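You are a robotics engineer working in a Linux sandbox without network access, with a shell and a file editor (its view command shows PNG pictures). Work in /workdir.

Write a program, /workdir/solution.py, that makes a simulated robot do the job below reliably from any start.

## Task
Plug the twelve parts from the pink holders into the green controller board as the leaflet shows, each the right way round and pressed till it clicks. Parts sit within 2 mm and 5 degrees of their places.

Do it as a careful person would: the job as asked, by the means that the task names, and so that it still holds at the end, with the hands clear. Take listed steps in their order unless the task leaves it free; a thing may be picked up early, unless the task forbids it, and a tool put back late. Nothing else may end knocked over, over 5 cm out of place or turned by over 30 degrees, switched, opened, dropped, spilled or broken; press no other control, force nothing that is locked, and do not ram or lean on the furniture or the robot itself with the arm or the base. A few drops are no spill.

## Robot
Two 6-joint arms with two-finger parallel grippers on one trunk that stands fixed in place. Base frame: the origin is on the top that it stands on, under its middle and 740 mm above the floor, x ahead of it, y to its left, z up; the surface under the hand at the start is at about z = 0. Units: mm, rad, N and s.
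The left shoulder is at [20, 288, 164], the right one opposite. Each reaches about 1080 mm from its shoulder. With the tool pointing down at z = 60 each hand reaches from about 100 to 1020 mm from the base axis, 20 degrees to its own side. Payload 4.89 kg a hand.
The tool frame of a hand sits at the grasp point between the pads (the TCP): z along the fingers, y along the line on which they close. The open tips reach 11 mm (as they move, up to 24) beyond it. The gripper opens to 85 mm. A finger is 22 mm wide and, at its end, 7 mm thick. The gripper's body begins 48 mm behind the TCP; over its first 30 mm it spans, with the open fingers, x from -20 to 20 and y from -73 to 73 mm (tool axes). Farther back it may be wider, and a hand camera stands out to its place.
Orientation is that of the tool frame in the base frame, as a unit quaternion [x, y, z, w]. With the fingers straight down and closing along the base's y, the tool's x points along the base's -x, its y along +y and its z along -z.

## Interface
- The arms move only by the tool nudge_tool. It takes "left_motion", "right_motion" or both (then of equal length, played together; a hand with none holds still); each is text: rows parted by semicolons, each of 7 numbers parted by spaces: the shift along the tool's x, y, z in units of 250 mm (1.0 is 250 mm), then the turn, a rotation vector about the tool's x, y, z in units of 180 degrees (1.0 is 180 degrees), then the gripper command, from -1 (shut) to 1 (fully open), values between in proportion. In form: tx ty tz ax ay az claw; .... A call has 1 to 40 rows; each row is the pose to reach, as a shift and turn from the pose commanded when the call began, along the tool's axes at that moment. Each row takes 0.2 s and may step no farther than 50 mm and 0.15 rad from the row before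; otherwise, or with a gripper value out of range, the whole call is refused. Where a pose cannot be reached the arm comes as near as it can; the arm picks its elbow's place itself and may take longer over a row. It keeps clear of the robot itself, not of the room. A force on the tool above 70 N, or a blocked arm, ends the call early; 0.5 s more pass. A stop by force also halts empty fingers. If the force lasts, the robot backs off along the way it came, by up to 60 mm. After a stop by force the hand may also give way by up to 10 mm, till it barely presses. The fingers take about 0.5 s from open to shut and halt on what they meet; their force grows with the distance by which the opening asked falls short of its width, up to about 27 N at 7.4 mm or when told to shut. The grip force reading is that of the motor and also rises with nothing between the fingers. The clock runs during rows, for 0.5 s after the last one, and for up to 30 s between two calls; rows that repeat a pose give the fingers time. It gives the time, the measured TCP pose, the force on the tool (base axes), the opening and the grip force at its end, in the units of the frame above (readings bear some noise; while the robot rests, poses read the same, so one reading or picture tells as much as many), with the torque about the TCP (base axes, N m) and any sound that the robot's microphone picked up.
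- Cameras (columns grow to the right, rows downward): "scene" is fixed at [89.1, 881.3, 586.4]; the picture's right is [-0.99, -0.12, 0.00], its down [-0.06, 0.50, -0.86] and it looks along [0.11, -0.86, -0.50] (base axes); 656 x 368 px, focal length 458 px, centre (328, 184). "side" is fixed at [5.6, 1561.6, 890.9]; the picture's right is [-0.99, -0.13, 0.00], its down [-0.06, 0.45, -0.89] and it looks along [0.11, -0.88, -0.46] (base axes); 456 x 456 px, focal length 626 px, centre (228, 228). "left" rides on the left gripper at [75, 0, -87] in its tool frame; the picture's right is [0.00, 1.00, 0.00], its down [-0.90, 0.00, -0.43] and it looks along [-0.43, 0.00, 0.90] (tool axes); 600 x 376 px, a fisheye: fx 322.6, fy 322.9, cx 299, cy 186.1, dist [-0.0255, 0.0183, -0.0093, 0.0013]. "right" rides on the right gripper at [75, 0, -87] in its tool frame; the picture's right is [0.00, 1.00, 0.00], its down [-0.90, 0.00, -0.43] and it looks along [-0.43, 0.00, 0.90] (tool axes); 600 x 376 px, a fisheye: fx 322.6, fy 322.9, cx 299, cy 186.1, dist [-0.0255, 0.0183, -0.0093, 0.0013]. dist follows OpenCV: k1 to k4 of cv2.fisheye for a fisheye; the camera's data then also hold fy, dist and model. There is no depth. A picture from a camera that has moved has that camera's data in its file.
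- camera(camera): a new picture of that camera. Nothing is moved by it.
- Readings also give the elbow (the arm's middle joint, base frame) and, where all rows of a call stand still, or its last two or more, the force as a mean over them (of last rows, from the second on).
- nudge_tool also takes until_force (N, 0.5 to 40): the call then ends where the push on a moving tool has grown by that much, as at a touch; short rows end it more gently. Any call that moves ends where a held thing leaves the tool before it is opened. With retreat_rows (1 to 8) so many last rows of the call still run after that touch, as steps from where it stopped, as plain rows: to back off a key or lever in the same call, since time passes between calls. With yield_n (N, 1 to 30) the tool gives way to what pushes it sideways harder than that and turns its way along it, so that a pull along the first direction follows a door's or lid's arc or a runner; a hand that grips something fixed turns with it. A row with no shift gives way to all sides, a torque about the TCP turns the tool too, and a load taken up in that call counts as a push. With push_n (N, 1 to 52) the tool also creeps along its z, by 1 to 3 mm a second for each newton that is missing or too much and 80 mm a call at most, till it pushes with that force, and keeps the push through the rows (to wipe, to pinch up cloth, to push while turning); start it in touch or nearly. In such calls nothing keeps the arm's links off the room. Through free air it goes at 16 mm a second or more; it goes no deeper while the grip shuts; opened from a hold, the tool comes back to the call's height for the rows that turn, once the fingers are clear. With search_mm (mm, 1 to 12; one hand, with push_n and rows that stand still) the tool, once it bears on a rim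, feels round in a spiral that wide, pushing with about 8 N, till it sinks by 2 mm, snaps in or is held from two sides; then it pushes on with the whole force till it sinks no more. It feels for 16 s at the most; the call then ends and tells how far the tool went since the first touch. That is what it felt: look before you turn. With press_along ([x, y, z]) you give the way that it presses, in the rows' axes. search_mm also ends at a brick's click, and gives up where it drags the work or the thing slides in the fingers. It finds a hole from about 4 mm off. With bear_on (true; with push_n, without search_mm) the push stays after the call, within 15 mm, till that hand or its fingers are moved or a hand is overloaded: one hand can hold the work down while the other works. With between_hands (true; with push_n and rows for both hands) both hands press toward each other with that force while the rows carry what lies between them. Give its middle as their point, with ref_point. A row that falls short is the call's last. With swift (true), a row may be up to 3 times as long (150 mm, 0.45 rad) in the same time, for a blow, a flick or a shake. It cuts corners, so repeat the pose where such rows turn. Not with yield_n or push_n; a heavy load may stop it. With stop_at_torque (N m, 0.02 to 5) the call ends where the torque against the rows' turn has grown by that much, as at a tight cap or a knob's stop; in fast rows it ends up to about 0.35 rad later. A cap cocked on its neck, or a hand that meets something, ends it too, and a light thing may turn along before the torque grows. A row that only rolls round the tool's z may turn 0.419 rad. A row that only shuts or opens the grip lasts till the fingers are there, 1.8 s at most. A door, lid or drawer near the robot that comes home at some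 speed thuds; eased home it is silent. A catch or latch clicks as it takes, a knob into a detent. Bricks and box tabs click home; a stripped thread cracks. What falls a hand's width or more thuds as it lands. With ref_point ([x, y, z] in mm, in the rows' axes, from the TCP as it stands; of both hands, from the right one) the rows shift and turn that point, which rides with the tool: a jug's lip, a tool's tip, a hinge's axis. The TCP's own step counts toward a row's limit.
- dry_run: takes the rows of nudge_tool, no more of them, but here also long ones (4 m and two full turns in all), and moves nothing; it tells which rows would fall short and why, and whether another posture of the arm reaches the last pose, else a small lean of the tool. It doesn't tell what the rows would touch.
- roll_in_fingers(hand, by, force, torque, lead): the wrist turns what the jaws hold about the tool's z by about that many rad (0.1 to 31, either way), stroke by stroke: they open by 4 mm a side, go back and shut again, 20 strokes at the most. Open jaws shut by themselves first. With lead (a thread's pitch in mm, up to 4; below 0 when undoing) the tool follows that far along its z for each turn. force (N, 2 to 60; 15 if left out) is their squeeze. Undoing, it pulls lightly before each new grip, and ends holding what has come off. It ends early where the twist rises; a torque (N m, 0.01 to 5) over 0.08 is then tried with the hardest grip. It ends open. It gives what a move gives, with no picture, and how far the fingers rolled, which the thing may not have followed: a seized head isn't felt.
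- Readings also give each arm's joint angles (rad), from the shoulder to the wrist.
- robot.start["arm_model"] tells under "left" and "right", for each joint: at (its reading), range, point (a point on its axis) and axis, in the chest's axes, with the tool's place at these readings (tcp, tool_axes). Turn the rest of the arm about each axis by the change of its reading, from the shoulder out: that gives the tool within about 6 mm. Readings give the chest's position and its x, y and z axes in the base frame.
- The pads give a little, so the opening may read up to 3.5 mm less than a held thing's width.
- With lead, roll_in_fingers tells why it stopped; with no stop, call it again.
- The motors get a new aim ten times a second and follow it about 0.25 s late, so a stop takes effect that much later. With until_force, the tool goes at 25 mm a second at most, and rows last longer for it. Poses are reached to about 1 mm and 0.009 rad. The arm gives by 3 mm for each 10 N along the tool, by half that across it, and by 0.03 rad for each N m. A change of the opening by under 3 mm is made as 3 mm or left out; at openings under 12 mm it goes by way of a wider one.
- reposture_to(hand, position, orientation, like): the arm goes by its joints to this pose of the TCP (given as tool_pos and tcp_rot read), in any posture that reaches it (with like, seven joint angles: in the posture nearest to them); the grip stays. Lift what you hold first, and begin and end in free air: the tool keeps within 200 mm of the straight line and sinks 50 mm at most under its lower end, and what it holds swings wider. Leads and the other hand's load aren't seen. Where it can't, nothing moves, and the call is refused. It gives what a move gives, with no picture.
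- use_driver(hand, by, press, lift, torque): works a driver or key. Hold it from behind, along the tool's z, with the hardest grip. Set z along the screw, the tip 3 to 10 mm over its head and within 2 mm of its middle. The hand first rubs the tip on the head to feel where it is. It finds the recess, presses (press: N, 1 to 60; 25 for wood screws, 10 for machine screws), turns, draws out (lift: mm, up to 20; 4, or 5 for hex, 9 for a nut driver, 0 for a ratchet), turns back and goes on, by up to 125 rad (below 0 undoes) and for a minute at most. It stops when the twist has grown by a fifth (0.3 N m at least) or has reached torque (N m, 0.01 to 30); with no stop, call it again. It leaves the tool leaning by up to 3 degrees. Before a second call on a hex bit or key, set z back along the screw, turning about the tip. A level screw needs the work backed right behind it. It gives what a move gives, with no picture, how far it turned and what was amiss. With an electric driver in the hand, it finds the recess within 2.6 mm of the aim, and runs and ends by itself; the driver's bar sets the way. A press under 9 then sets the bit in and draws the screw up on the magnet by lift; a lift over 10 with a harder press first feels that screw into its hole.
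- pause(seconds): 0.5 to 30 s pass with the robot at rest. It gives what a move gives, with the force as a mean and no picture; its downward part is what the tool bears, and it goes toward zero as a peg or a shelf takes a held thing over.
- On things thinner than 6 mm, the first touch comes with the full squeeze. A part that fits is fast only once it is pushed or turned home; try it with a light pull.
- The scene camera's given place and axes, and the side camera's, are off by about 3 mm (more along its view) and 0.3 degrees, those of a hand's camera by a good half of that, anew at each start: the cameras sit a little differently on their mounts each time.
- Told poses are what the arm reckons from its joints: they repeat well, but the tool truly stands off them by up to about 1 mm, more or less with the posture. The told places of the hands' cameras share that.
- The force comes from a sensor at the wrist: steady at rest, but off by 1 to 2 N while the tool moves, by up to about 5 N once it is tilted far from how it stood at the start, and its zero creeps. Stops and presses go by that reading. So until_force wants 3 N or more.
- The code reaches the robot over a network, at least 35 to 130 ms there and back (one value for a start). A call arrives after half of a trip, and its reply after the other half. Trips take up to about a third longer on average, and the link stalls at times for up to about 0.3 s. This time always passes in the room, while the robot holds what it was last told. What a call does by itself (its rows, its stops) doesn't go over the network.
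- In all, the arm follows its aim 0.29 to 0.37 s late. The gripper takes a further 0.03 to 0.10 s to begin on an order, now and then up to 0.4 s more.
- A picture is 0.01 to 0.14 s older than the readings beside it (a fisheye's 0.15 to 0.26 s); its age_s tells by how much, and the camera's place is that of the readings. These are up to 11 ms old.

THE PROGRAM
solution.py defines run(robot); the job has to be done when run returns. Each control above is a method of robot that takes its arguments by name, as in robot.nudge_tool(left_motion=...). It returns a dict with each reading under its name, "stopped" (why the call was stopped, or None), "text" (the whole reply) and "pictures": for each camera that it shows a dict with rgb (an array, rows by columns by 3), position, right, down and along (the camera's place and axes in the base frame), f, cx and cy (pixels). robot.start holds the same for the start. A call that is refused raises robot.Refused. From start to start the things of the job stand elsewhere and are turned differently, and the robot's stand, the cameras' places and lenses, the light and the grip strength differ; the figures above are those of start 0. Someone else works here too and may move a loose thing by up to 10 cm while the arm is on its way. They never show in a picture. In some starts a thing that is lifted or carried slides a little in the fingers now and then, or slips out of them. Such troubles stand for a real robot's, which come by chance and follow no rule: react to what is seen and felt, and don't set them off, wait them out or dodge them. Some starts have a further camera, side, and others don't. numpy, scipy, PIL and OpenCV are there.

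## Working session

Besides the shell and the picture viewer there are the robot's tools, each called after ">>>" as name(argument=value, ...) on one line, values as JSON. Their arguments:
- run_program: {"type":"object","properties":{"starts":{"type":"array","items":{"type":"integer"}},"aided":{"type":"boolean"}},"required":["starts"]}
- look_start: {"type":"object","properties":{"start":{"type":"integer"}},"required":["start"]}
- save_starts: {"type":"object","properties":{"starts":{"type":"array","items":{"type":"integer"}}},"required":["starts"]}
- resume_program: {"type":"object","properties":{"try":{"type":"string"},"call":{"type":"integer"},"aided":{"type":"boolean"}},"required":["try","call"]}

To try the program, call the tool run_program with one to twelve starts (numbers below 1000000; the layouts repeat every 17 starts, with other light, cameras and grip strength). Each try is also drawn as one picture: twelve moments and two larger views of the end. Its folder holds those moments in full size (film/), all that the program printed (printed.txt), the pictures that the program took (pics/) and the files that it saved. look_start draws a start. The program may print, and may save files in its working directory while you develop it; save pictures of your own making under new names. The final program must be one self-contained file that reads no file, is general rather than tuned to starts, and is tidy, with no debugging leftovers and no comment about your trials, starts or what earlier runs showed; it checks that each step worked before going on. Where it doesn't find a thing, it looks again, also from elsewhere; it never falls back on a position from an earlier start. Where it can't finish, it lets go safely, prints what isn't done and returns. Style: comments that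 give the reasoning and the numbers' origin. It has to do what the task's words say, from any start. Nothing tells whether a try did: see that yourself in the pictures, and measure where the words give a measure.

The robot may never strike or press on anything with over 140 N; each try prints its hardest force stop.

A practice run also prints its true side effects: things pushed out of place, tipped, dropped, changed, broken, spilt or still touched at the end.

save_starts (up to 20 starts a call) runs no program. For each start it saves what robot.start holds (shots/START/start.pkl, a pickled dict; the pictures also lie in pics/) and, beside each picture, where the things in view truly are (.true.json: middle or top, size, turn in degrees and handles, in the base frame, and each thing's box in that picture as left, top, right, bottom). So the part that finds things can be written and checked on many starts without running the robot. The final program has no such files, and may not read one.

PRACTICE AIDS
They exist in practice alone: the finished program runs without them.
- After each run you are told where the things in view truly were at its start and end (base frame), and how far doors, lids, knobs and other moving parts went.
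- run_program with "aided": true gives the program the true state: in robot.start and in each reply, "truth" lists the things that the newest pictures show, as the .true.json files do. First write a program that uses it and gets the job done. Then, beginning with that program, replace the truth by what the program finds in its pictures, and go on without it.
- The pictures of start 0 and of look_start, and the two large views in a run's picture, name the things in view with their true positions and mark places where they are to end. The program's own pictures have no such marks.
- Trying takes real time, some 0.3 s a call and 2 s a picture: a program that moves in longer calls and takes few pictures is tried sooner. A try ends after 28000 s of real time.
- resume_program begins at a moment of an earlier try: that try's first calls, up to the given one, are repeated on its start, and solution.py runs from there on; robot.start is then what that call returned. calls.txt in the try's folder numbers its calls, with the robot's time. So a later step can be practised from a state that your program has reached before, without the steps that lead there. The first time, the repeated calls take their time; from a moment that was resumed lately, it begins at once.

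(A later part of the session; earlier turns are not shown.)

```bash
cd /workdir; ls -la . src dev runs | head -120; wc -l src/*.py
```

```text
.:
total 132
drwxr-xr-x  9 agent agent  4096 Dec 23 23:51 .
drwxr-xr-x 22 root  root   4096 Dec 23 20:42 ..
drwxr-xr-x  2 agent agent  4096 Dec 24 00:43 dev
drwxr-xr-x  2 agent agent  4096 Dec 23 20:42 pics
drwxr-xr-x 30 agent agent  4096 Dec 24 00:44 runs
drwxr-xr-x 24 agent agent  4096 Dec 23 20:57 shots
-rw-r--r--  1 agent agent 95567 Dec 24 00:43 solution.py
drwxr-xr-x  2 agent agent  4096 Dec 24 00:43 src
drwxr-xr-x  3 agent agent  4096 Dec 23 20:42 start0
drwxr-xr-x  2 agent agent  4096 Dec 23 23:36 v

dev:
total 160
drwxr-xr-x 2 agent agent 4096 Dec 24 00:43 .
drwxr-xr-x 9 agent agent 4096 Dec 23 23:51 ..
-rw-r--r-- 1 agent agent  250 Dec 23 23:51 build.py
-rw-r--r-- 1 agent agent 1264 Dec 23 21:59 fake.py
-rw-r--r-- 1 agent agent 5986 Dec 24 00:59 lib.py
-rw-r--r-- 1 agent agent  957 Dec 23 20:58 logm.py
-rw-r--r-- 1 agent agent  205 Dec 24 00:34 logs.py
-rw-r--r-- 1 agent agent  693 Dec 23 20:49 mont.py
-rw-r--r-- 1 agent agent 1908 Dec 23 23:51 old_run.py
-rw-r--r-- 1 agent agent 4141 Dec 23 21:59 r_data.py
-rw-r--r-- 1 agent agent 2307 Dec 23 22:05 r_dry.py
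-rw-r--r-- 1 agent agent  443 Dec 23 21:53 r_log.py
-rw-r--r-- 1 agent agent  836 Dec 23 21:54 r_survey.py
-rw-r--r-- 1 agent agent 1141 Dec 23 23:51 r_wrap.py
-rw-r--r-- 1 agent agent  351 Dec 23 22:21 t1.py
-rw-r--r-- 1 agent agent  339 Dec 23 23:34 t2.py
-rw-r--r-- 1 agent agent  212 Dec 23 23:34 t3.py
-rw-r--r-- 1 agent agent  628 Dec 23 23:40 t4.py
-rw-r--r-- 1 agent agent  859 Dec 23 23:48 t5.py
-rw-r--r-- 1 agent agent  914 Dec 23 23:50 t6.py
-rw-r--r-- 1 agent agent  510 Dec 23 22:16 t7.py
-rw-r--r-- 1 agent agent 1091 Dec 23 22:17 t8.py
-rw-r--r-- 1 agent agent 2112 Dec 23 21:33 t_board.py
-rw-r--r-- 1 agent agent 1029 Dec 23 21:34 t_board2.py
-rw-r--r-- 1 agent agent  932 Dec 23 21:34 t_board3.py
-rw-r--r-- 1 agent agent 1735 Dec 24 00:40 t_col.py
-rw-r--r-- 1 agent agent  980 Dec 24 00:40 t_col2.py
-rw-r--r-- 1 agent agent  520 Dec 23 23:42 t_conf.py
-rw-r--r-- 1 agent agent 2526 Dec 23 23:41 t_dim.py
-rw-r--r-- 1 agent agent  915 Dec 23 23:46 t_find.py
-rw-r--r-- 1 agent agent 1121 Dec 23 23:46 t_fit.py
-rw-r--r-- 1 agent agent 1204 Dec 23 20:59 t_kin.py
-rw-r--r-- 1 agent agent  987 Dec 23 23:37 t_top.py
-rw-r--r-- 1 agent agent 1107 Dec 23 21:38 truth.py
-rw-r--r-- 1 agent agent 2436 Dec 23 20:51 x_base.py
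-rw-r--r-- 1 agent agent 1032 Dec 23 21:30 x_cam.py
-rw-r--r-- 1 agent agent 2221 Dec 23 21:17 x_kin.py
-rw-r--r-- 1 agent agent 1569 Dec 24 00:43 x_wiggle.py

runs:
total 120
drwxr-xr-x 30 agent agent 4096 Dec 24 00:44 .
drwxr-xr-x  9 agent agent 4096 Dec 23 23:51 ..
drwxr-xr-x  3 agent agent 4096 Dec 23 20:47 002_start1
drwxr-xr-x  4 agent agent 4096 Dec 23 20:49 003_start0
drwxr-xr-x  4 agent agent 4096 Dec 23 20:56 004_start0
drwxr-xr-x  4 agent agent 4096 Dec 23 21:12 006_start17
drwxr-xr-x  4 agent agent 4096 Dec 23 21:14 007_start4
drwxr-xr-x  4 agent agent 4096 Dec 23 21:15 008_start4
drwxr-xr-x  4 agent agent 4096 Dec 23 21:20 009_start4
drwxr-xr-x  4 agent agent 4096 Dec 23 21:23 010_start4
drwxr-xr-x  4 agent agent 4096 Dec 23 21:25 011_start4
drwxr-xr-x  4 agent agent 4096 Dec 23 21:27 012_start4
drwxr-xr-x  4 agent agent 4096 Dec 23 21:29 013_start10
drwxr-xr-x  4 agent agent 4096 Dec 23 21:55 014_start10
drwxr-xr-x  4 agent agent 4096 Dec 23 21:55 014_start14
drwxr-xr-x  4 agent agent 4096 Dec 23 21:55 014_start2
drwxr-xr-x  4 agent agent 4096 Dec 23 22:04 015_start18
drwxr-xr-x  4 agent agent 4096 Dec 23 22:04 015_start19
drwxr-xr-x  4 agent agent 4096 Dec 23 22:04 015_start24
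drwxr-xr-x  4 agent agent 4096 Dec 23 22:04 015_start26
drwxr-xr-x  4 agent agent 4096 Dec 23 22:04 015_start31
drwxr-xr-x  4 agent agent 4096 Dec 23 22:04 015_start33
drwxr-xr-x  4 agent agent 4096 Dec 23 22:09 016_start19
drwxr-xr-x  4 agent agent 4096 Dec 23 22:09 016_start2
drwxr-xr-x  4 agent agent 4096 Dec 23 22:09 016_start36
drwxr-xr-x  4 agent agent 4096 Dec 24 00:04 017_start0
drwxr-xr-x  4 agent agent 4096 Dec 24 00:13 017_start1
drwxr-xr-x  4 agent agent 4096 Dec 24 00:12 017_start16
drwxr-xr-x  4 agent agent 4096 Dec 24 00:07 017_start9
drwxr-xr-x  4 agent agent 4096 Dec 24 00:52 018_start9

src:
total 128
drwxr-xr-x 2 agent agent  4096 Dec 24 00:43 .
drwxr-xr-x 9 agent agent  4096 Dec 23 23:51 ..
-rw-r--r-- 1 agent agent  5668 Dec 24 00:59 a_geometry.py
-rw-r--r-- 1 agent agent  7234 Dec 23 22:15 b_body.py
-rw-r--r-- 1 agent agent 14768 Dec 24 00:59 c_motion.py
-rw-r--r-- 1 agent agent  5454 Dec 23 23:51 d_bench.py
-rw-r--r-- 1 agent agent  8787 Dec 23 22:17 e_board.py
-rw-r--r-- 1 agent agent 22072 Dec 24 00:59 f_parts.py
-rw-r--r-- 1 agent agent  2904 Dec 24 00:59 g_looking.py
-rw-r--r-- 1 agent agent  3982 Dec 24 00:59 h_finding.py
-rw-r--r-- 1 agent agent 12927 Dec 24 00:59 i_grips.py
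-rw-r--r-- 1 agent agent  9397 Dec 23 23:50 j_scene.py
-rw-r--r-- 1 agent agent  6888 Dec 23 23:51 k_handling.py
   146 src/a_geometry.py
   113 src/b_body.py
   293 src/c_motion.py
   119 src/d_bench.py
   169 src/e_board.py
   353 src/f_parts.py
    49 src/g_looking.py
    79 src/h_finding.py
   236 src/i_grips.py
   175 src/j_scene.py
   134 src/k_handling.py
  1866 total
```

```bash
cd /workdir; cat src/a_geometry.py src/b_*.py
```

```text
"""Plugs twelve parts into the controller board in the leaflet's order.

Lengths are in mm. A pose is a 4 x 4 matrix in the robot's base frame unless its name says otherwise.
"""
import itertools

import cv2
import numpy as np
from scipy import ndimage
from scipy.spatial.transform import Rotation


# ---------------------------------------------------------------- poses and pictures

def pose(rotation=np.eye(3), position=(0, 0, 0)):
    rotation, position = np.asarray(rotation, float), np.asarray(position, float)
    out = np.zeros(np.broadcast_shapes(rotation.shape[:-2], position.shape[:-1]) + (4, 4))
    out[..., :3, :3], out[..., :3, 3], out[..., 3, 3] = rotation, position, 1
    return out


def turn(axis, angle):
    """Rotation matrices about the axis 'x', 'y' or 'z' (rad)."""
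    angle = np.asarray(angle, float)
    i, j, k = {'x': (1, 2, 0), 'y': (2, 0, 1), 'z': (0, 1, 2)}[axis]
    out = np.zeros(angle.shape + (3, 3))
    out[..., i, i] = out[..., j, j] = np.cos(angle)
    out[..., j, i], out[..., i, j], out[..., k, k] = np.sin(angle), -np.sin(angle), 1
    return out


def place(poses, points):
    """The points (n x 3) of a frame in the frame's parent; poses may be a stack."""
    return points @ poses[..., :3, :3].swapaxes(-1, -2) + poses[..., None, :3, 3]


def shifted(poses, by):
    out = np.array(poses)
    out[..., :3, 3] += by
    return out


def nudged(start, step):
    """The pose shifted by step[:3] and turned by step[3:], both in its own axes."""
    return start @ pose(Rotation.from_rotvec(step[3:]).as_matrix(), step[:3])


def offset(start, end):
    """The step with which nudged() leads from start to end."""
    between = inverse(start) @ end
    return np.concatenate([between[..., :3, 3], Rotation.from_matrix(between[..., :3, :3]).as_rotvec()], -1)


def unit(vectors):
    return vectors / (length(vectors)[..., None] + 1e-12)


def length(vectors):
    return np.linalg.norm(vectors, axis=-1)


def wrap(angle, about=0.0):
    return (angle - about + np.pi) % (2 * np.pi) - np.pi + about


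def batches(items, size):
    return [items[start:start + size] for start in range(0, len(items), size)]


def box(low, high):
    return np.array(list(itertools.product(*zip(low, high))), float)


inverse = np.linalg.inv
rad = np.radians
UP = np.array([0.0, 0.0, 1.0])
DOWN = np.diag([-1.0, 1.0, -1.0])      # fingers straight down, closing along y


def sample(image, pixels):
    """Bilinear values of a float picture at pixels (... x 2)."""
    flat = pixels.reshape(-1, 2).astype(np.float32)
    rows = np.zeros((-(-len(flat) // 1024) * 1024 or 1024, 2), np.float32)      # remap wants a 2-D map
    rows[:len(flat)] = flat
    values = cv2.remap(image, rows.reshape(-1, 1024, 2), None, cv2.INTER_LINEAR, borderMode=cv2.BORDER_REPLICATE)
    return values.reshape((-1,) + image.shape[2:])[:len(flat)].reshape(pixels.shape[:-1] + image.shape[2:])


class View:
    """A picture with its camera; `clear` marks the pixels that the robot itself doesn't cover."""

    def __init__(self, picture, mount=None):
        self.smooth = cv2.GaussianBlur(picture['rgb'].astype(np.float32), (0, 0), 0.7)
        axes = np.array([picture['right'], picture['down'], picture['along']], float).T
        self.told = pose(Rotation.from_matrix(axes).as_matrix(), picture['position'])
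        self.mount = np.zeros(6) if mount is None else mount      # shared by all views of one camera
        self.focal = np.array([picture['f'], picture.get('fy', picture['f'])])
        self.centre = np.array([picture['cx'], picture['cy']])
        self.dist = picture.get('dist')
        self.clear = np.ones(self.smooth.shape[:2], np.uint8)

    @property
    def pose(self):
        return nudged(self.told, self.mount)

    @property
    def eye(self):
        return self.pose[:3, 3]

    def lens(self, points):
        """Pixels of points given in the camera's frame."""
        if self.dist is None:
            return self.focal * points[..., :2] / np.maximum(points[..., 2:], 1e-3) + self.centre
        radius = np.hypot(points[..., 0], points[..., 1]) + 1e-9
        angle = np.minimum(np.arctan2(radius, points[..., 2]), 1.5)
        bent = angle * np.polyval(np.r_[self.dist[::-1], 1], angle * angle)
        return self.focal * points[..., :2] * (bent / radius)[..., None] + self.centre

    def project(self, points):
        camera = self.pose
        return self.lens((points - camera[:3, 3]) @ camera[:3, :3])

    def rays(self, pixels):
        """Unit directions of pixels in the base frame."""
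        flat = (pixels - self.centre) / self.focal
        if self.dist is None:
            local = unit(np.concatenate([flat, np.ones_like(flat[..., :1])], -1))
        else:
            bent = angle = length(flat)[..., None]
            for _ in range(3):
                angle = bent / np.polyval(np.r_[self.dist[::-1], 1], angle * angle)
            local = np.concatenate([unit(flat) * np.sin(angle), np.cos(angle)], -1)
        return local @ self.pose[:3, :3].T

    def shows(self, pixels):
        height, width = self.clear.shape
        column, row = np.rint(pixels[..., 0]).astype(int), np.rint(pixels[..., 1]).astype(int)
        inside = (column > 0) & (column < width - 1) & (row > 0) & (row < height - 1)
        return inside & (self.clear[row.clip(0, height - 1), column.clip(0, width - 1)] > 0)

    def cover(self, points, margin=0):
        """Marks the convex hull of the points as hidden."""
        hull = cv2.convexHull(np.rint(self.project(points)).astype(np.int32))
        cv2.fillConvexPoly(self.clear, hull, 0)
        if margin:
            cv2.polylines(self.clear, [hull], True, 0, 2 * margin)


# ---------------------------------------------------------------- the robot's body

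SIDES = {'left': 1, 'right': -1}
# From arm_model: where the arms stand, their link lengths, and the offsets of the wrist.
SHOULDER = np.array([60.0, 420.0, 164.0])
UPPER_ARM, FOREARM, WRIST_ASIDE, WRIST_AHEAD, WRIST_TO_TCP = 425.0, 392.0, 134.0, 100.0, 242.0
# The joints' ranges, narrowed to keep the wrist off the column, and to keep off the straight elbow and the
# straight wrist, where rows of tool poses no longer determine the joints.
JOINT_RANGE = np.array([[-2.9, 2.9], [-1.6, 1.9], [0.3, 2.75], [-1.1, 4.7], [0.4, 2.74], [-3.0, 3.0]])
CAMERA = pose(turn('y', rad(-25.5)) @ turn('z', rad(90)), (75, 0, -87))      # in the tool frame


def arm_frames(side, joints):
    """The tool's poses, and the arm's shoulder, elbow, forearm end and sideways direction."""
    q = np.moveaxis(np.asarray(joints, float), -1, 0)
    heading = turn('z', -side * q[0])
    ahead, inward = heading[..., 0], -side * heading[..., 1]

    def link(reach, angle):
        return reach * (ahead * np.sin(angle)[..., None] + UP * np.cos(angle)[..., None])

    pitch = q[1] + q[2] - q[3]
    shoulder = SHOULDER * (1, side, 1) + 0 * ahead
    elbow = shoulder + link(UPPER_ARM, q[1])
    end = elbow + link(FOREARM, q[1] + q[2])
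    wrist = end + WRIST_ASIDE * inward + link(WRIST_AHEAD, pitch + np.pi / 2)
    axes = heading @ turn('y', pitch) @ turn('x', side * (q[4] - np.pi / 2)) @ turn('z', side * q[5]) @ DOWN
    return pose(axes, wrist + WRIST_TO_TCP * axes[..., 2]), shoulder, elbow, end, inward


def tool_at(side, joints):
    return arm_frames(side, joints)[0]


def joints_for(side, tools):
    """Joint angles for tool poses in the posture that the arms start in; NaN where out of reach."""
    wrist = tools[..., :3, 3] - WRIST_TO_TCP * tools[..., :3, 2] - SHOULDER * (1, side, 1)
    radius = np.hypot(wrist[..., 0], wrist[..., 1])
    with np.errstate(invalid='ignore', divide='ignore'):
        heading = np.arctan2(wrist[..., 1], wrist[..., 0]) + side * np.arcsin(WRIST_ASIDE / radius)
        m = turn('z', -heading) @ tools[..., :3, :3] @ DOWN
        pitch = np.arctan2(m[..., 0, 2], m[..., 2, 2])
        x = np.sqrt(radius ** 2 - WRIST_ASIDE ** 2) - WRIST_AHEAD * np.cos(pitch)
        z = wrist[..., 2] + WRIST_AHEAD * np.sin(pitch)
        elbow = np.arccos((x * x + z * z - UPPER_ARM ** 2 - FOREARM ** 2) / (2 * UPPER_ARM * FOREARM))
        lift = np.arctan2(x, z) - np.arctan2(FOREARM * np.sin(elbow), UPPER_ARM + FOREARM * np.cos(elbow))
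        return np.stack([wrap(-side * heading), lift, elbow, wrap(lift + elbow - pitch, 1.8),
                         np.pi / 2 - side * np.arcsin(m[..., 1, 2].clip(-1, 1)),
                         side * np.arctan2(m[..., 1, 0], m[..., 1, 1])], -1)


# Balls that cover the hand (tool frame: x, y, z, radius): body, finger links, camera, and the box opposite it.
HAND_BALLS = np.array([[0, 0, -150, 44], [0, 0, -118, 44], [0, 0, -82, 42], [0, 48, -72, 27], [0, -48, -72, 27],
                       [0, 28, -35, 26], [0, -28, -35, 26], [0, 0, 2, 22],
                       [80, 0, -98, 22], [52, 0, -112, 16], [-38, 0, -99, 30]], float)
# Balls per link and their radius: column, shoulder, upper arm, elbow, forearm, three wrist links.
LINK_BALLS = ((5, 68), (4, 62), (9, 53), (4, 58), (10, 41), (5, 42), (4, 42), (3, 42))
BALL_RADII = np.concatenate([np.full(count, radius) for count, radius in LINK_BALLS] + [HAND_BALLS[:, 3]])
BALL_LINKS = np.concatenate([np.full(count, i) for i, (count, _) in enumerate(LINK_BALLS)] + [[8] * len(HAND_BALLS)])
# Between its own parts the robot keeps more room than their shapes need; dry_run shows by how much.
KEEP_RADII = BALL_RADII + np.r_[24, 28, 18, 18, 16, 22, 22, 30, 10, 38, 24, 12, 10, 10, 6, 6, 10, 20, 20, 24, 34, 60,
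                                4, 4, 4, 4, 4, 5, 7, 10, 15, 23, [3] * 12, 0, 3, 4, 7, 7, 16, 16, -10, 0, 2, -3]
# Links that can meet within one arm: wrist and hand against column to upper arm, and hand against forearm.
OWN_PAIRS = np.nonzero((BALL_LINKS[:, None] >= 6) & (BALL_LINKS <= 2) | (BALL_LINKS[:, None] == 8) & (BALL_LINKS == 4))
# The pole between the arms: foot, bracket and the shaft that leans back.
POLE_BALLS = np.array([[-10, 0, 20, 56], [-10, 0, 60, 52]] + [[x, 0, 100, 36] for x in (-80, -40, 0, 25, 45)]
                      + [[-10 - 0.24 * z, 0, 100 + z, 28] for z in range(0, 900, 30)], float)


def arm_balls(side, joints):
    tool, shoulder, elbow, end, inward = arm_frames(side, joints)
    along = tool[..., :3, 2]
    wrist = tool[..., :3, 3] - WRIST_TO_TCP * along
    links = ((shoulder - 155 * UP, shoulder + 20 * UP), (shoulder + 45 * inward, shoulder + 158 * inward),
             (0.9 * shoulder + 0.1 * elbow + 138 * inward, 0.1 * shoulder + 0.9 * elbow + 138 * inward),
             (elbow + 27 * inward, elbow + 150 * inward), (0.9 * elbow + 0.1 * end + 7 * inward, end + 7 * inward),
             (end - 13 * inward, end + 127 * inward), (1.1 * (end + WRIST_ASIDE * inward) - 0.1 * wrist, wrist),
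             (wrist - 20 * along, wrist + 60 * along))
    balls = [np.linspace(a, b, count, axis=-2) for (a, b), (count, _) in zip(links, LINK_BALLS)]
    return np.concatenate(balls + [place(tool, HAND_BALLS[:, :3])], -2)


def tip_reach(gap):
    """How far the fingertips stand beyond the TCP: they swing on links 57 mm long (11 mm open, 24.5 shut)."""
    return np.sqrt(57.1 ** 2 - (gap / 2 - 4.9) ** 2) - 32.4


def finger_blocks(gap):
    """Corners of convex blocks that cover the fingers and their links, in the tool frame."""
    tip, half = tip_reach(gap), gap / 2
    outlines = ((11, [(half, tip), (half + 7.5, tip), (half + 14, tip - 34), (half, tip - 38)]),
                (14, [(half + 1, tip - 38), (half + 14, tip - 33), (half + 32, tip - 47), (half + 32, tip - 58),
                      (half + 1, tip - 52)]),
                (20, [(half + 1, tip - 42), (half + 32, tip - 52), (70, -70), (70, -95), (5, -80)]))
    return [np.array([(x, sign * y, z) for x in (-width, width) for y, z in outline], float)
            for sign in (-1, 1) for width, outline in outlines] + [box((-38, -38, -100), (38, 38, -88))]


def hand_points(gap):
    """Points on the hand's surface, 4 mm apart on the fingertips and coarser further back."""
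    tip, half = tip_reach(gap), gap / 2
    points = [(x, sign * (half + out), tip - back) for sign in (-1, 1) for x in np.linspace(-11, 11, 7)
              for out, back in ((0, 0), (3.7, 0), (7.5, 0))]
    points += [(x, sign * (half + out), tip - back) for sign in (-1, 1) for x in (-11, 0, 11)
               for back in (4, 9, 15, 22, 29, 36) for out in (0, 7.5 + 0.19 * back)]
    points += [(x, sign * (half + out), tip - back) for sign in (-1, 1) for x in (-17, 0, 17)
               for out, back in ((2, 45), (22, 41), (32, 48), (16, 58), (32, 60))]
    points += [(x, y, z) for x in (-20, 20) for y in np.linspace(-70, 70, 9) for z in (-55, -75, -92)]
    points += [(38 * np.cos(a), 38 * np.sin(a), z) for a in np.arange(12) * np.pi / 6 for z in (-72, -100, -130)]
    points += [(x, y, z) for y in (-15, 0, 15) for x, z in ((62, -92), (87, -80), (98, -103), (-54, -79), (-54, -120))]
    return np.array(points, float)
```

```bash
cd /workdir; cat src/c_motion.py
```

```text
# ---------------------------------------------------------------- keeping clear, and moving

class Trouble(Exception):
    """A step didn't work out; the caller looks again and tries anew."""


class Grid:
    """Square cells over the part of the bench that the arms can reach; rows run along x."""
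    LOW, HIGH = np.array([-150.0, -1200.0]), np.array([950.0, 1000.0])

    def __init__(self, cell):
        self.cell = cell
        self.shape = tuple(((self.HIGH - self.LOW) / cell).astype(int))

    def index(self, points):
        cells = np.rint((points[..., :2] - self.LOW) / self.cell).astype(int)
        return cells[..., 0].clip(0, self.shape[0] - 1), cells[..., 1].clip(0, self.shape[1] - 1)

    def points(self, height=0.0):
        x, y = np.indices(self.shape) * self.cell + self.LOW[:, None, None]
        return np.stack([x, y, np.full(self.shape, height)], -1)

    def fill(self, image, points, value):
        """Paints the convex hull of the points."""
        corners = np.rint((points[:, 1::-1] - self.LOW[::-1]) / self.cell * 16).astype(np.int32)
        cv2.fillConvexPoly(image, cv2.convexHull(corners), float(value), shift=4)
        return image


def disc(radius):
    return cv2.getStructuringElement(cv2.MORPH_ELLIPSE, (2 * int(radius) + 1,) * 2)


FINE, COARSE = Grid(1.0), Grid(10.0)
LEAFLET_HEIGHT = 275.0


class Room:
    """What the arms must keep off: two walls, tall things on the bench, and low things under the fingers."""

    def __init__(self, back_wall, right_wall, tall):
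        self.back_wall, self.right_wall = back_wall, right_wall
        levels = np.arange(50) * COARSE.cell
        self.distance = ndimage.distance_transform_edt(levels >= tall[..., None]) * COARSE.cell - COARSE.cell / 2
        self.near = self.wary = self.far = np.full(FINE.shape, 60.0, np.float32)

    def set_heights(self, heights, possible):
        """Fingers at work must stay over `near` and had better stay over `wary`; in the air they stay over `far`."""
        self.near = cv2.dilate(heights, disc(1))
        self.wary = cv2.dilate(np.maximum(heights, possible), disc(4))
        # Someone may have put a part anywhere, and the tallest is 28.5 mm high.
        self.far = cv2.dilate(self.wary, np.ones((17, 17), np.uint8)).clip(21) + 12

    def clearance(self, balls):
        cells = (balls - np.r_[Grid.LOW, 0]) / COARSE.cell
        things = ndimage.map_coordinates(self.distance, np.moveaxis(cells, -1, 0), order=1, mode='nearest')
        walls = np.minimum(self.back_wall - balls[..., 0], balls[..., 1] - self.right_wall)
        arm = np.minimum(np.minimum(things, walls) - 15, np.where(BALL_LINKS < 8, balls[..., 2] - 50, np.inf))
        # The column can't move, and the fingers are checked by their own points.
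        return (arm - BALL_RADII + np.where(BALL_LINKS == 8, 10, 0))[..., BALL_LINKS > 0].min(-1)


def ball_gap(balls, radii, others, other_radii):
    squares = (balls ** 2).sum(-1)[..., None] + (others ** 2).sum(-1) - 2 * balls @ others.T
    return (np.sqrt(squares.clip(0)) - radii[:, None] - other_radii).min((-1, -2))


ROW_SHIFT, ROW_TURN = 42.0, 0.135      # a little under the 50 mm and 0.15 rad that a row may take


class Arm:
    def __init__(self, cell, name):
        self.cell, self.name, self.side = cell, name, SIDES[name]
        self.opening = 85.0                # as commanded
        self.load = np.zeros((0, 3))       # points of what it holds, in the tool frame
        self.mount = np.zeros(6)           # how far its camera sits off the told pose
        self.cast = None                   # its camera's colour cast
        self.frame = None                  # a view with the fingers open, which tells what they cover
        self.blocked = []                  # joint angles at which it has got stuck, and isn't sent again

    def reading(self, key):
        return np.array(self.cell.readings[f'{self.name}_{key}'], float)

    @property
    def other(self):
        return next(arm for arm in self.cell.arms if arm is not self)

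    @property
    def tool(self):
        return pose(Rotation.from_quat(self.reading('tcp_rot')).as_matrix(), self.reading('tool_pos'))

    @property
    def joints(self):
        return np.delete(self.reading('joint angles'), 2)      # the third reading is a joint that this arm lacks

    @property
    def gap(self):
        return float(self.reading('finger_gap'))

    def own_clearance(self, joints):
        """Room to spare (below 0: none) towards the joints' ends, the room, the pole and the arm itself."""
        valid = np.isfinite(joints).all(-1) & (joints > JOINT_RANGE[:, 0]).all(-1) & (joints < JOINT_RANGE[:, 1]).all(-1)
        out = np.full(valid.shape, -1000.0)
        if valid.any():
            balls = arm_balls(self.side, joints[valid])
            a, b = OWN_PAIRS
            own = (length(balls[:, a] - balls[:, b]) - KEEP_RADII[a] - KEEP_RADII[b]).min(-1)
            pole = ball_gap(balls, KEEP_RADII, POLE_BALLS[:, :3], POLE_BALLS[:, 3] + 6)
            # With the wrist over the column the first joint would have to jump.
            wrist = length(balls[:, BALL_LINKS == 6][:, -1, :2] - SHOULDER[:2] * (1, self.side)) - WRIST_ASIDE - 25
            stuck = [200 * (length(joints[valid] - angles) - 0.2) for angles in self.blocked]
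            out[valid] = np.min([own, pole, wrist, self.cell.room.clearance(balls), *stuck], 0)
        return out

    def clearance_to_other(self, joints, other_joints=None):
        others = arm_balls(-self.side, self.other.joints if other_joints is None else other_joints)
        return ball_gap(arm_balls(self.side, joints), KEEP_RADII, others, KEEP_RADII)

    def air_clearance(self, joints):
        """Room to spare for a way through the air, with the fingers and their load well over the bench."""
        points = place(tool_at(self.side, joints), np.r_[hand_points(self.gap), self.load])
        over = (points[..., 2] - self.cell.room.far[FINE.index(points)]).min(-1)
        return np.min([over, self.own_clearance(joints), self.clearance_to_other(joints)], 0)

    def route(self, goal):
        """Joint waypoints to the goal: straight if that is free, else by way of one or two drawn at random."""
        start = self.joints
        ends = np.minimum(self.air_clearance(np.array([start, goal])), 0) - 1

        def between(a, b):
            return np.linspace(a, b, int(np.abs(b - a).max() / 0.035) + 2)

        def free(a, b):
            # Near an end that is itself tight, the way may be as tight as that end.
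            way = between(a, b)
            floor = np.minimum(ends[0] + 40 * length(way - start), ends[1] + 40 * length(way - goal)).clip(max=0)
            return all((self.air_clearance(way[part]) >= floor[part]).all()
                       for part in (slice(2, None, 5), slice(None)) if len(way[part]))

        if free(start, goal):
            return [goal]
        raised = [[q for q in joints_for(self.side, shifted(np.array([tool_at(self.side, end)] * 4),
                                                            np.outer((30, 70, 140, 240), UP)))
                   if np.isfinite(q).all()] for end in (start, goal)]
        for a, b in zip(*raised):
            if free(start, a) and free(a, b) and free(b, goal):
                return [a, b, goal]
        random = self.cell.random
        from_start, from_goal = [[start]], [[goal]]
        for spread in (0.15, 0.3, 0.45, 0.6, 0.8):
            vias = np.linspace(start, goal, 150) + random.normal(0, spread, (150, 6)) * (1, 0.7, 0.7, 1, 0.5, 0.7)
            vias = vias[self.air_clearance(vias) > 5]
            vias = vias[np.argsort(length(vias - start) + length(vias - goal))][:40]
            for via in raised[0] + raised[1] + list(vias):
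                joined = []
                for tree in (from_start, from_goal):
                    nearest = sorted(tree, key=lambda way: length(way[-1] - via) + 0.3 * len(way))[:3]
                    way = next((way + [via] for way in nearest if free(way[-1], via)), None)
                    if way:
                        tree.append(way)
                        joined.append(way)
                if len(joined) == 2:
                    return joined[0][1:] + joined[1][-2::-1]
            raised = [[], []]
        raise Trouble(f'no free way for the {self.name} arm')

    def play(self, tools, **options):
        """One call that runs through the tool poses."""
        steps = offset(self.tool, np.array(tools)) / (250, 250, 250, np.pi, np.pi, np.pi)
        claw = np.clip(self.opening / 42.5 - 1, -1, 1)
        rows = '; '.join(' '.join(f'{value:.6f}' for value in (*step, claw)) for step in steps)
        return self.cell.act(self.cell.robot.nudge_tool, **{self.name + '_motion': rows}, **options)

    def check_arrival(self, goal, reply):
        miss = offset(goal, self.tool)
        if 'held thing left' in (reply['stopped'] or ''):
            raise Trouble(f'the {self.name} hand has lost its load')
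        if reply['stopped'] or length(miss[:3]) > 4 or length(miss[3:]) > 0.04:
            self.blocked.append(self.joints)
            raise Trouble(f"the {self.name} hand stopped {length(miss[:3]):.0f} mm short ({reply['stopped']})")

    def go_joints(self, goal):
        """Moves through the air, evenly in the joints, and comes to rest."""
        corners = [self.joints] + self.route(goal)
        dense = np.concatenate([np.linspace(a, b, 200) for a, b in zip(corners, corners[1:])])
        tools = tool_at(self.side, dense)
        steps = offset(tools[:-1], tools[1:])
        effort = np.max([length(steps[:, :3]) / ROW_SHIFT, length(steps[:, 3:]) / ROW_TURN,
                         np.abs(np.diff(dense, axis=0)).max(1) / 0.2], 0)
        spent = np.r_[0, np.cumsum(effort)] * (1.6 if len(self.load) else 1)      # a load is carried more gently
        # Each corner is a row of its own, and is held for one more so that the lagging arm doesn't cut it.
        marks = spent[::200].tolist() + [spent[-1]]
        stops = np.concatenate([np.r_[np.linspace(a, b, int(b - a) + 2)[1:], b] for a, b in zip(marks, marks[1:])])
        rows = tool_at(self.side, np.stack([np.interp(stops, spent, angles) for angles in dense.T], -1))
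        for chunk in np.array_split(rows, -(-len(rows) // 22)):      # short calls turn by less than half a turn
            self.check_arrival(chunk[-1], self.play(chunk))

    def go(self, tool):
        goal = joints_for(self.side, tool)
        if not np.isfinite(goal).all():
            raise Trouble(f'out of reach for the {self.name} arm')
        self.go_joints(goal)

    def slide(self, goal, step=20.0, **options):
        """Moves the tool along a straight line."""
        way = offset(self.tool, goal)
        count = int(max(length(way[:3]) / step, length(way[3:]) / 0.08)) + 1
        return self.play([nudged(self.tool, way * min(i / count, 1)) for i in range(1, count + 2)], **options)

    def reach(self, goal, step=20.0):
        """Slides to the goal, with a second go if friction or the give of the arm has left it off."""
        reply = self.slide(goal, step)
        if not reply['stopped'] and length(offset(goal, self.tool)[:3]) > 1.2:
            reply = self.slide(goal, step)
        self.check_arrival(goal, reply)

    def set_opening(self, opening):
        self.opening = opening
        self.play([self.tool] * 3)

    def view(self, picture):
        view = View(picture, self.mount)
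        view.arm = self
        self.cell.mask_robot(view)
        for block in finger_blocks(self.gap):
            view.cover(place(self.tool, block), 4)
        self.cast = balance(view, self.cast)
        return view

    def look(self):
        return self.view(self.cell.robot.camera(camera=self.name)['pictures'][self.name])


# Out of the way: leaning back with the hand high over the shoulder, or upright and turned so that the
# shoulder's housing leaves the bench beside the column free.
PARKS = np.array([[heading, lift, elbow, lift + elbow, np.pi / 2, 0] for heading, lift, elbow in
                  ((0, -0.45, 1.1), (0.7, -0.1, 0.6), (1.5, 0, 0.5), (-0.7, -0.3, 0.9), (-1.5, 0, 0.5))])


class Cell:
    """The robot with its two arms in its room."""

    def __init__(self, robot):
        self.robot, self.readings = robot, robot.start
        self.random = np.random.default_rng(0)
        self.clicks = 0
        self.arms = [Arm(self, name) for name in SIDES]
        # Until the bench has been seen, the walls count as just beyond the arms, and all of the bench beyond
        # the sweep of the shoulders as leaflet.
        balls = np.concatenate([arm_balls(arm.side, arm.joints) for arm in self.arms])
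        radii = np.tile(BALL_RADII, 2)
        self.room = Room((balls[:, 0] + radii).max() + 20, (balls[:, 1] - radii).min() - 30,
                         np.where(COARSE.points()[..., 0] > 320, LEAFLET_HEIGHT, 0))

    def act(self, control, **arguments):
        try:
            self.readings = control(**arguments)
        except self.robot.Refused as refusal:
            raise Trouble(f'refused: {refusal}') from None
        self.clicks += any(word in str(self.readings.get('heard')) for word in ('snap', 'click'))
        return self.readings

    def mask_robot(self, view):
        balls = [np.c_[arm_balls(arm.side, arm.joints), BALL_RADII + 6] for arm in self.arms]
        balls = np.concatenate([part[(BALL_LINKS < 8) | (length(part[-3, :3] - view.eye) > 40)] for part in balls])
        around = unit(np.array(list(itertools.product((-1, -0.4, 0.4, 1), repeat=3))))
        camera = view.pose
        for *centre, radius in np.r_[balls, POLE_BALLS]:
            if unit(centre - camera[:3, 3]) @ camera[:3, 2] > 0.2 and length(centre - camera[:3, 3]) > 1.5 * radius:
                view.cover(centre + radius * around)

    def room_at_parks(self, arm, joints):
        """For each pose of the arm (first axis) and each park of the other: the room between the two."""
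        rooms = np.stack([arm.clearance_to_other(joints, park) for park in PARKS], -1)
        return np.where(arm.other.own_clearance(PARKS) > 0, rooms, -1000)

    def make_way(self, arm, joints):
        """Parks the other arm so that this one can take all these joint angles."""
        rooms, other = self.room_at_parks(arm, joints).min(0), arm.other
        if rooms.max() <= 0:
            raise Trouble('the arms would meet')
        parks = PARKS[rooms >= min(rooms.max(), 25)]
        if np.abs(other.joints - parks).max(1).min() < 0.1:
            return
        try:
            if other.clearance_to_other(parks[:1])[0] < 0:
                raise Trouble('the park is taken')
            other.go_joints(parks[0])
        except Trouble:
            arm.go_joints(PARKS[0])
            other.go_joints(parks[0])
```

```bash
cd /workdir; cat src/d_bench.py src/e_board.py
```

```text
# ---------------------------------------------------------------- the bench as a whole

# Colours are compared as (log red/green, log blue/green, log brightness): shade changes only the last.
WOOD, PINK = np.array([0.23, -0.34, 4.75]), np.array([0.30, 0.04, 5.0])


def log_colours(rgb):
    logs = np.log(rgb + 4)
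    return np.stack([logs[..., 0] - logs[..., 1], logs[..., 2] - logs[..., 1], logs.mean(-1)], -1)


def is_wood(colours):
    """Wood's hue, at the strength that its grain allows; the walls have less than half of it."""
    strength = colours[..., :2] @ WOOD[:2] / (WOOD[:2] @ WOOD[:2])
    return (strength > 0.66) & (strength < 1.5) & (length(colours[..., :2] - strength[..., None] * WOOD[:2]) < 0.09)


def is_pink(colours):
    return (length(colours[..., :2] - PINK[:2]) < 0.13) & (colours[..., 2] > 4.2)


def is_green(colours):
    return (colours[..., 0] < -0.15) & (colours[..., 1] < 0.0)


def regions(mask, least=0):
    """The connected parts of a mask with at least so many cells, largest first."""
    count, labels, stats, _ = cv2.connectedComponentsWithStats(mask.astype(np.uint8), connectivity=4)
    sizes = stats[:, cv2.CC_STAT_AREA]
    return [labels == i for i in sorted(range(1, count), key=lambda i: -sizes[i]) if sizes[i] >= least]


def opened(mask, radius):
    return cv2.morphologyEx(mask.astype(np.uint8), cv2.MORPH_OPEN, disc(radius)) > 0


def closed(mask, radius):
    return cv2.morphologyEx(mask.astype(np.uint8), cv2.MORPH_CLOSE, disc(radius)) > 0


# As measured in pictures: the green board and the steel plate under it (half sizes and height), and a holder.
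BOARD_TOP, BOARD_HALF, PLATE_HALF = 13.2, np.array([120.0, 80.0]), np.array([132.0, 86.0])
PLATE_TOP = 6.0
HOLDER_TOP, HOLDER_HALF = 10.0, np.array([85.0, 62.5])
MAP = Grid(4.0)


class Bench:
    """What all pictures so far show of the bench, cell by cell."""

    def __init__(self):
        self.seen, self.wood, self.pink, self.green = np.zeros((4,) + MAP.shape)
        self.board = None
        self.holders = []

    def add(self, view):
        for height, test, count in ((0, is_wood, self.wood), (HOLDER_TOP, is_pink, self.pink),
                                    (BOARD_TOP, is_green, self.green)):
            points = MAP.points(height)
            pixels = view.project(points)
            # Near and steep views count most.
            weight = view.shows(pixels) * (unit(view.eye - points)[..., 2] > 0.4) * (400 / length(view.eye - points)) ** 4
            count += weight * test(sample(view.colours, pixels))
        self.seen += weight

    def rectangles(self, count, half):
        """Poses of the patches of one colour that are about as large as the rectangle, the likest first."""
        found = []
        for region in regions(opened(closed(count > 0.5 * self.seen, 3), 6), 2 * half.prod() / MAP.cell ** 2):
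            centre, size, angle = cv2.minAreaRect(MAP.points()[region][:, :2].astype(np.float32))
            misfit = np.abs(np.sort(size) / np.sort(2 * half) - 1).max()
            if misfit < 0.25:
                found.append((misfit, pose(turn('z', rad(angle + 90 * (size[0] < size[1]))), (*centre, 0))))
        return [where for _, where in sorted(found, key=lambda entry: entry[0])]

    def footprint(self, where, half, grid=MAP):
        return grid.fill(np.zeros(grid.shape, np.uint8), place(where, box((*-half, 0), (*half, 0))), 1) > 0

    def update(self):
        """Sorts the cells into bare bench (with the board, the holders and small things) and the rest."""
        self.holders = self.rectangles(self.pink, HOLDER_HALF)
        flat = opened(self.wood > 0.1 * self.seen, 1)
        for where, half in [(where, HOLDER_HALF) for where in self.holders] + [(self.board, PLATE_HALF)]:
            if where is not None:
                flat |= self.footprint(where, half + 8)
        flat = regions(closed(flat, 2))[0]
        self.flat = ~opened(~flat, 7)      # what is less than 60 mm across is taken for a part

    def room(self):
        """The walls stand where the wood ends. Behind the board, what isn't bench counts as leaflet."""
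        x, y = MAP.points()[:, 0, 0], MAP.points()[0, :, 1]
        back_wall = x[self.flat.sum(1) > 80 / MAP.cell].max()
        right_wall = y[self.flat.sum(0) > 120 / MAP.cell].min()
        behind = 320 if self.board is None else self.board[0, 3] + 60
        # A leaflet leans back by 32 degrees from its lower edge; 1.8 is a little steeper than that.
        depth = np.cumsum(~self.flat & (x > behind)[:, None], 0) * MAP.cell
        tall = np.where(self.flat, 0, np.minimum(1.8 * depth, LEAFLET_HEIGHT))
        return Room(back_wall, right_wall, ndimage.maximum_filter(tall, 3)[MAP.index(COARSE.points())])


def balance(view, cast=None):
    """Gives the view its colours, with the camera's cast and exposure taken out by way of the wood.

    Returns the cast, for later views of that camera that may show little wood.
    """
    colours = log_colours(view.smooth)
    some = colours[::4, ::4][view.clear[::4, ::4] > 0]
    if cast is None:
        cast = np.zeros(3)
        for _ in range(3):
            wood = some[is_wood(some - cast)]
            if len(wood) > 200:
                cast = np.median(wood, 0) - WOOD
    wood = some[is_wood(some - cast)]
    exposure = np.median(wood[:, 2]) - WOOD[2] if len(wood) > 500 else cast[2]
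    view.colours = (colours - (cast[0], cast[1], exposure)).astype(np.float32)
    return cast


# ---------------------------------------------------------------- the board

def rectangle(width, depth, x=0.0, y=0.0, cut=0.0):
    """Corners, anticlockwise; `cut` takes off the corner at -x, -y, as the keys do."""
    w, d = width / 2, depth / 2
    corners = [(w, -d), (w, d), (-w, d)] + ([(-w, cut - d), (cut - w, -d)] if cut else [(-w, -d)])
    return np.array(corners) + (x, y)


def circle(diameter, x=0.0, y=0.0, count=24, flat=None):
    """A polygon, anticlockwise; `flat` cuts it off that far below its middle."""
    half = 0.0 if flat is None else np.arccos(2 * flat / diameter)
    angles = np.linspace(half, 2 * np.pi - half, count + 1)[:count + (flat is not None)] - np.pi / 2
    return diameter / 2 * np.c_[np.cos(angles), np.sin(angles)] + (x, y)


def outward(outline):
    sides = unit(np.roll(outline, -1, 0) - outline)
    return np.c_[sides[:, 1], -sides[:, 0]]


def grown(outline, by):
    normals = outward(outline)
    before = np.roll(normals, 1, 0)
    return outline + by * (normals + before) / (1 + (normals * before).sum(1))[:, None]


def at_height(outline, z):
    return np.c_[outline, np.full(len(outline), z)]


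def spread(start, end, spacing):
    """Points along a line, the ends left out."""
    count = max(1, round(length(end - start) / spacing))
    return start + (end - start) * (np.arange(count)[:, None] + 0.5) / count


# The plugs' outlines: the sockets' openings as measured in pictures, less the 0.3 mm of play on each side.
PLUGS = {'radio': rectangle(14, 26, cut=5.5), 'cpu': rectangle(28, 24, cut=5.5), 'display': rectangle(32, 20, cut=5.5),
         'buzzer': circle(18, count=9, flat=5.6), 'tilt': rectangle(16, 16, cut=5.5),
         'motor': rectangle(16, 22, cut=5.5), 'fuse': rectangle(24, 3.2), 'relay': rectangle(23, 11, cut=4.2),
         'terminal': rectangle(18, 9, cut=3.4)}
# The sockets in the leaflet's order, in the board's frame (x to the right of its print, y up).
SOCKETS = [('radio', -87, 53), ('cpu', -29, 53), ('display', 29, 53), ('buzzer', 87, 53), ('tilt', -29, 3),
           ('knob', 29, 3), ('motor', -87, 3), ('motor', 87, 3), ('fuse', -29, -47), ('relay', 29, -47),
           ('terminal', -87, -47), ('terminal', 87, -47)]
RIM_TOP, PLAY, RIM_WIDTH = 20.1, 0.3, 2.5
SHAFT_TOP = 29.0      # the knob has no socket: it goes on a shaft that stands on a grey block of the rims' height


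def rim_edges():
    """Points along both edges of the rims' tops, the directions in which the white ends, and their sockets."""
    points, normals, owners = [], [], []
    for index, (kind, x, y) in enumerate(SOCKETS):
        rings = ([(rectangle(17, 17), 1)] if kind == 'knob' else
                 [(grown(PLUGS[kind], PLAY), -1), (grown(PLUGS[kind], PLAY + RIM_WIDTH), 1)])
        for outline, sign in rings:
            corners = at_height(outline + (x, y), RIM_TOP)
            for start, end, normal in zip(corners, np.roll(corners, -1, 0), at_height(outward(outline), 0)):
                line = spread(start, end, 3.0)
                points += list(line)
                normals += [sign * normal] * len(line)
                owners += [index] * len(line)
    return np.array(points), np.array(normals), np.array(owners)


RIM_POINTS, RIM_NORMALS, RIM_OWNERS = rim_edges()


def across(view, points, tangents):
    """The points' pixels, and the unit normals in the picture of the edges that run through them."""
    pixels, further = view.project(np.array([points, points + 0.1 * tangents]))
    along = unit(further - pixels)
    return pixels, np.c_[along[:, 1], -along[:, 0]]


def find_edges(view, pixels, normals, reach, step_of):
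    """Looks along each normal for an edge within `reach` pixels, the strong and near rather than others.

    step_of turns the changes of colour along the way into the strength of the edge that is wanted.
    Returns how far off the edges are, and how clear (0 to 1).
    """
    offsets = np.arange(-np.ceil(reach) - 1.5, np.ceil(reach) + 1.6, 0.5)
    lines = pixels[:, None] + offsets[:, None] * normals[:, None]
    beside = normals[:, None, ::-1] * (1, -1)
    colours = sample(view.smooth, np.array([lines - beside, lines, lines + beside])).mean(0)
    strength = step_of((colours[:, 4:] - colours[:, :-4]) / (colours[:, 2:-2].mean(-1, keepdims=True) + 40))
    before, here, after, offsets = strength[:, :-2], strength[:, 1:-1], strength[:, 2:], offsets[3:-3]
    clarity = np.where((here >= before) & (here > after), here.clip(0) ** 2 / (here ** 2 + 0.12 ** 2), 0)
    best = np.arange(len(pixels)), (np.sqrt(here.clip(0)) * clarity * np.exp(-(offsets / reach) ** 2)).argmax(1)
    fraction = (after - before)[best] / np.maximum((4 * (2 * here - before - after))[best], 1e-6)
    return offsets[best[1]] + fraction.clip(-0.25, 0.25), clarity[best]


def fit_edges(values, spreads, match, reaches):
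    """Adjusts values so that a model's edges fall on the pictures'; a priori they are 0 +- spreads.

    match(values, reach) finds the edges. It returns a function that gives the model's distances from them
    for other values, and their weights. Returns the values and the share of edges that fit.
    """
    values, spreads = np.array(values, float), np.asarray(spreads, float)
    deltas = np.diag(np.minimum(spreads, 1) * 1e-3)
    for reach in reaches:
        distances, weights = match(values, reach)
        first = distances(values)
        slopes = np.stack([(distances(values + delta) - first) / delta.sum() for delta in deltas], 1)
        step = np.zeros(len(values))
        for _ in range(4):
            left = first + slopes @ step
            weighted = slopes.T * weights / (1 + (left / (0.3 * reach)) ** 2) ** 2
            step = -np.linalg.solve(weighted @ slopes + np.diag(spreads ** -2), weighted @ first + values / spreads ** 2)
        values += step
    return values, (weights * np.exp(-left ** 2)).sum() / max(len(left), 1)


def match_rims(view, board, points, normals, reach):
    """The rim points that the view shows, each with the line in the picture that it belongs on."""
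    seen = view.shows(view.project(place(board, points)))
    points, tangents = points[seen], np.cross(UP, normals[seen]) @ board[:3, :3].T
    pixels, normals = across(view, place(board, points), tangents)
    normals *= -1      # seen from above, this points away from the white
    offsets, weights = find_edges(view, pixels, normals, reach, lambda change: -change.mean(-1))
    return points, normals, (pixels * normals).sum(1) + offsets, weights


def rough_board(view, guess):
    """Slides and turns the pattern of the rims about the guess, both ways round, till it lies on white."""
    grid = np.stack(np.meshgrid(np.arange(-150, 151), np.arange(-150, 151), RIM_TOP), -1)[:, :, 0]
    pixels = view.project(place(guess, grid))
    white = sample(view.smooth, pixels).min(-1)
    white = (view.shows(pixels) * (white - cv2.blur(white, (9, 9)))).astype(np.float32)
    best = []
    for angle in rad(np.add.outer((0, 180), np.arange(-8, 8.1, 1.0)).ravel()):
        pattern = np.zeros((261, 261), np.float32)
        middles = np.rint((RIM_POINTS - RIM_NORMALS * RIM_WIDTH / 2) @ turn('z', angle).T + 130).astype(int)
        pattern[middles[:, 1], middles[:, 0]] = 1
        _, score, _, (x, y) = cv2.minMaxLoc(cv2.matchTemplate(white, pattern, cv2.TM_CCORR))
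        best.append((score, guess @ pose(turn('z', angle), (x - 20, y - 20, 0))))
    return max(best, key=lambda entry: entry[0])[1]


def fit_board(views, guess, spreads, mounts=(), use=slice(None), reaches=(4, 3, 2, 2, 1.5)):
    """The board's pose from its rims, and the share of them that fit. Also adjusts the camera mounts given.

    spreads: how far the guess may be off in x, y, z and about z.
    """
    def apply(values):
        for mount, part in zip(mounts, values[4:].reshape(-1, 6)):
            mount[:] = part
        return guess @ pose(turn('z', values[3]), values[:3])

    def match(values, reach):
        board = apply(values)
        found = [match_rims(view, board, RIM_POINTS[use], RIM_NORMALS[use], reach) for view in views]

        def distances(trial):
            moved = apply(trial)
            return np.concatenate([(view.project(place(moved, points)) * normals).sum(1) - lines
                                   for view, (points, normals, lines, _) in zip(views, found)])

        # The arm's own errors are the same for all edges of a picture, so that these count as few.
        return distances, np.concatenate([entry[3] for entry in found]) * 0.2

    # The cameras sit about 1.5 mm and 0.17 degrees off their told poses.
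    values, share = fit_edges(np.concatenate([np.zeros(4), *mounts]), [*spreads, *([1.2] * 3 + [0.003] * 3) * len(mounts)],
                              match, reaches)
    return apply(values), share / 0.2
```

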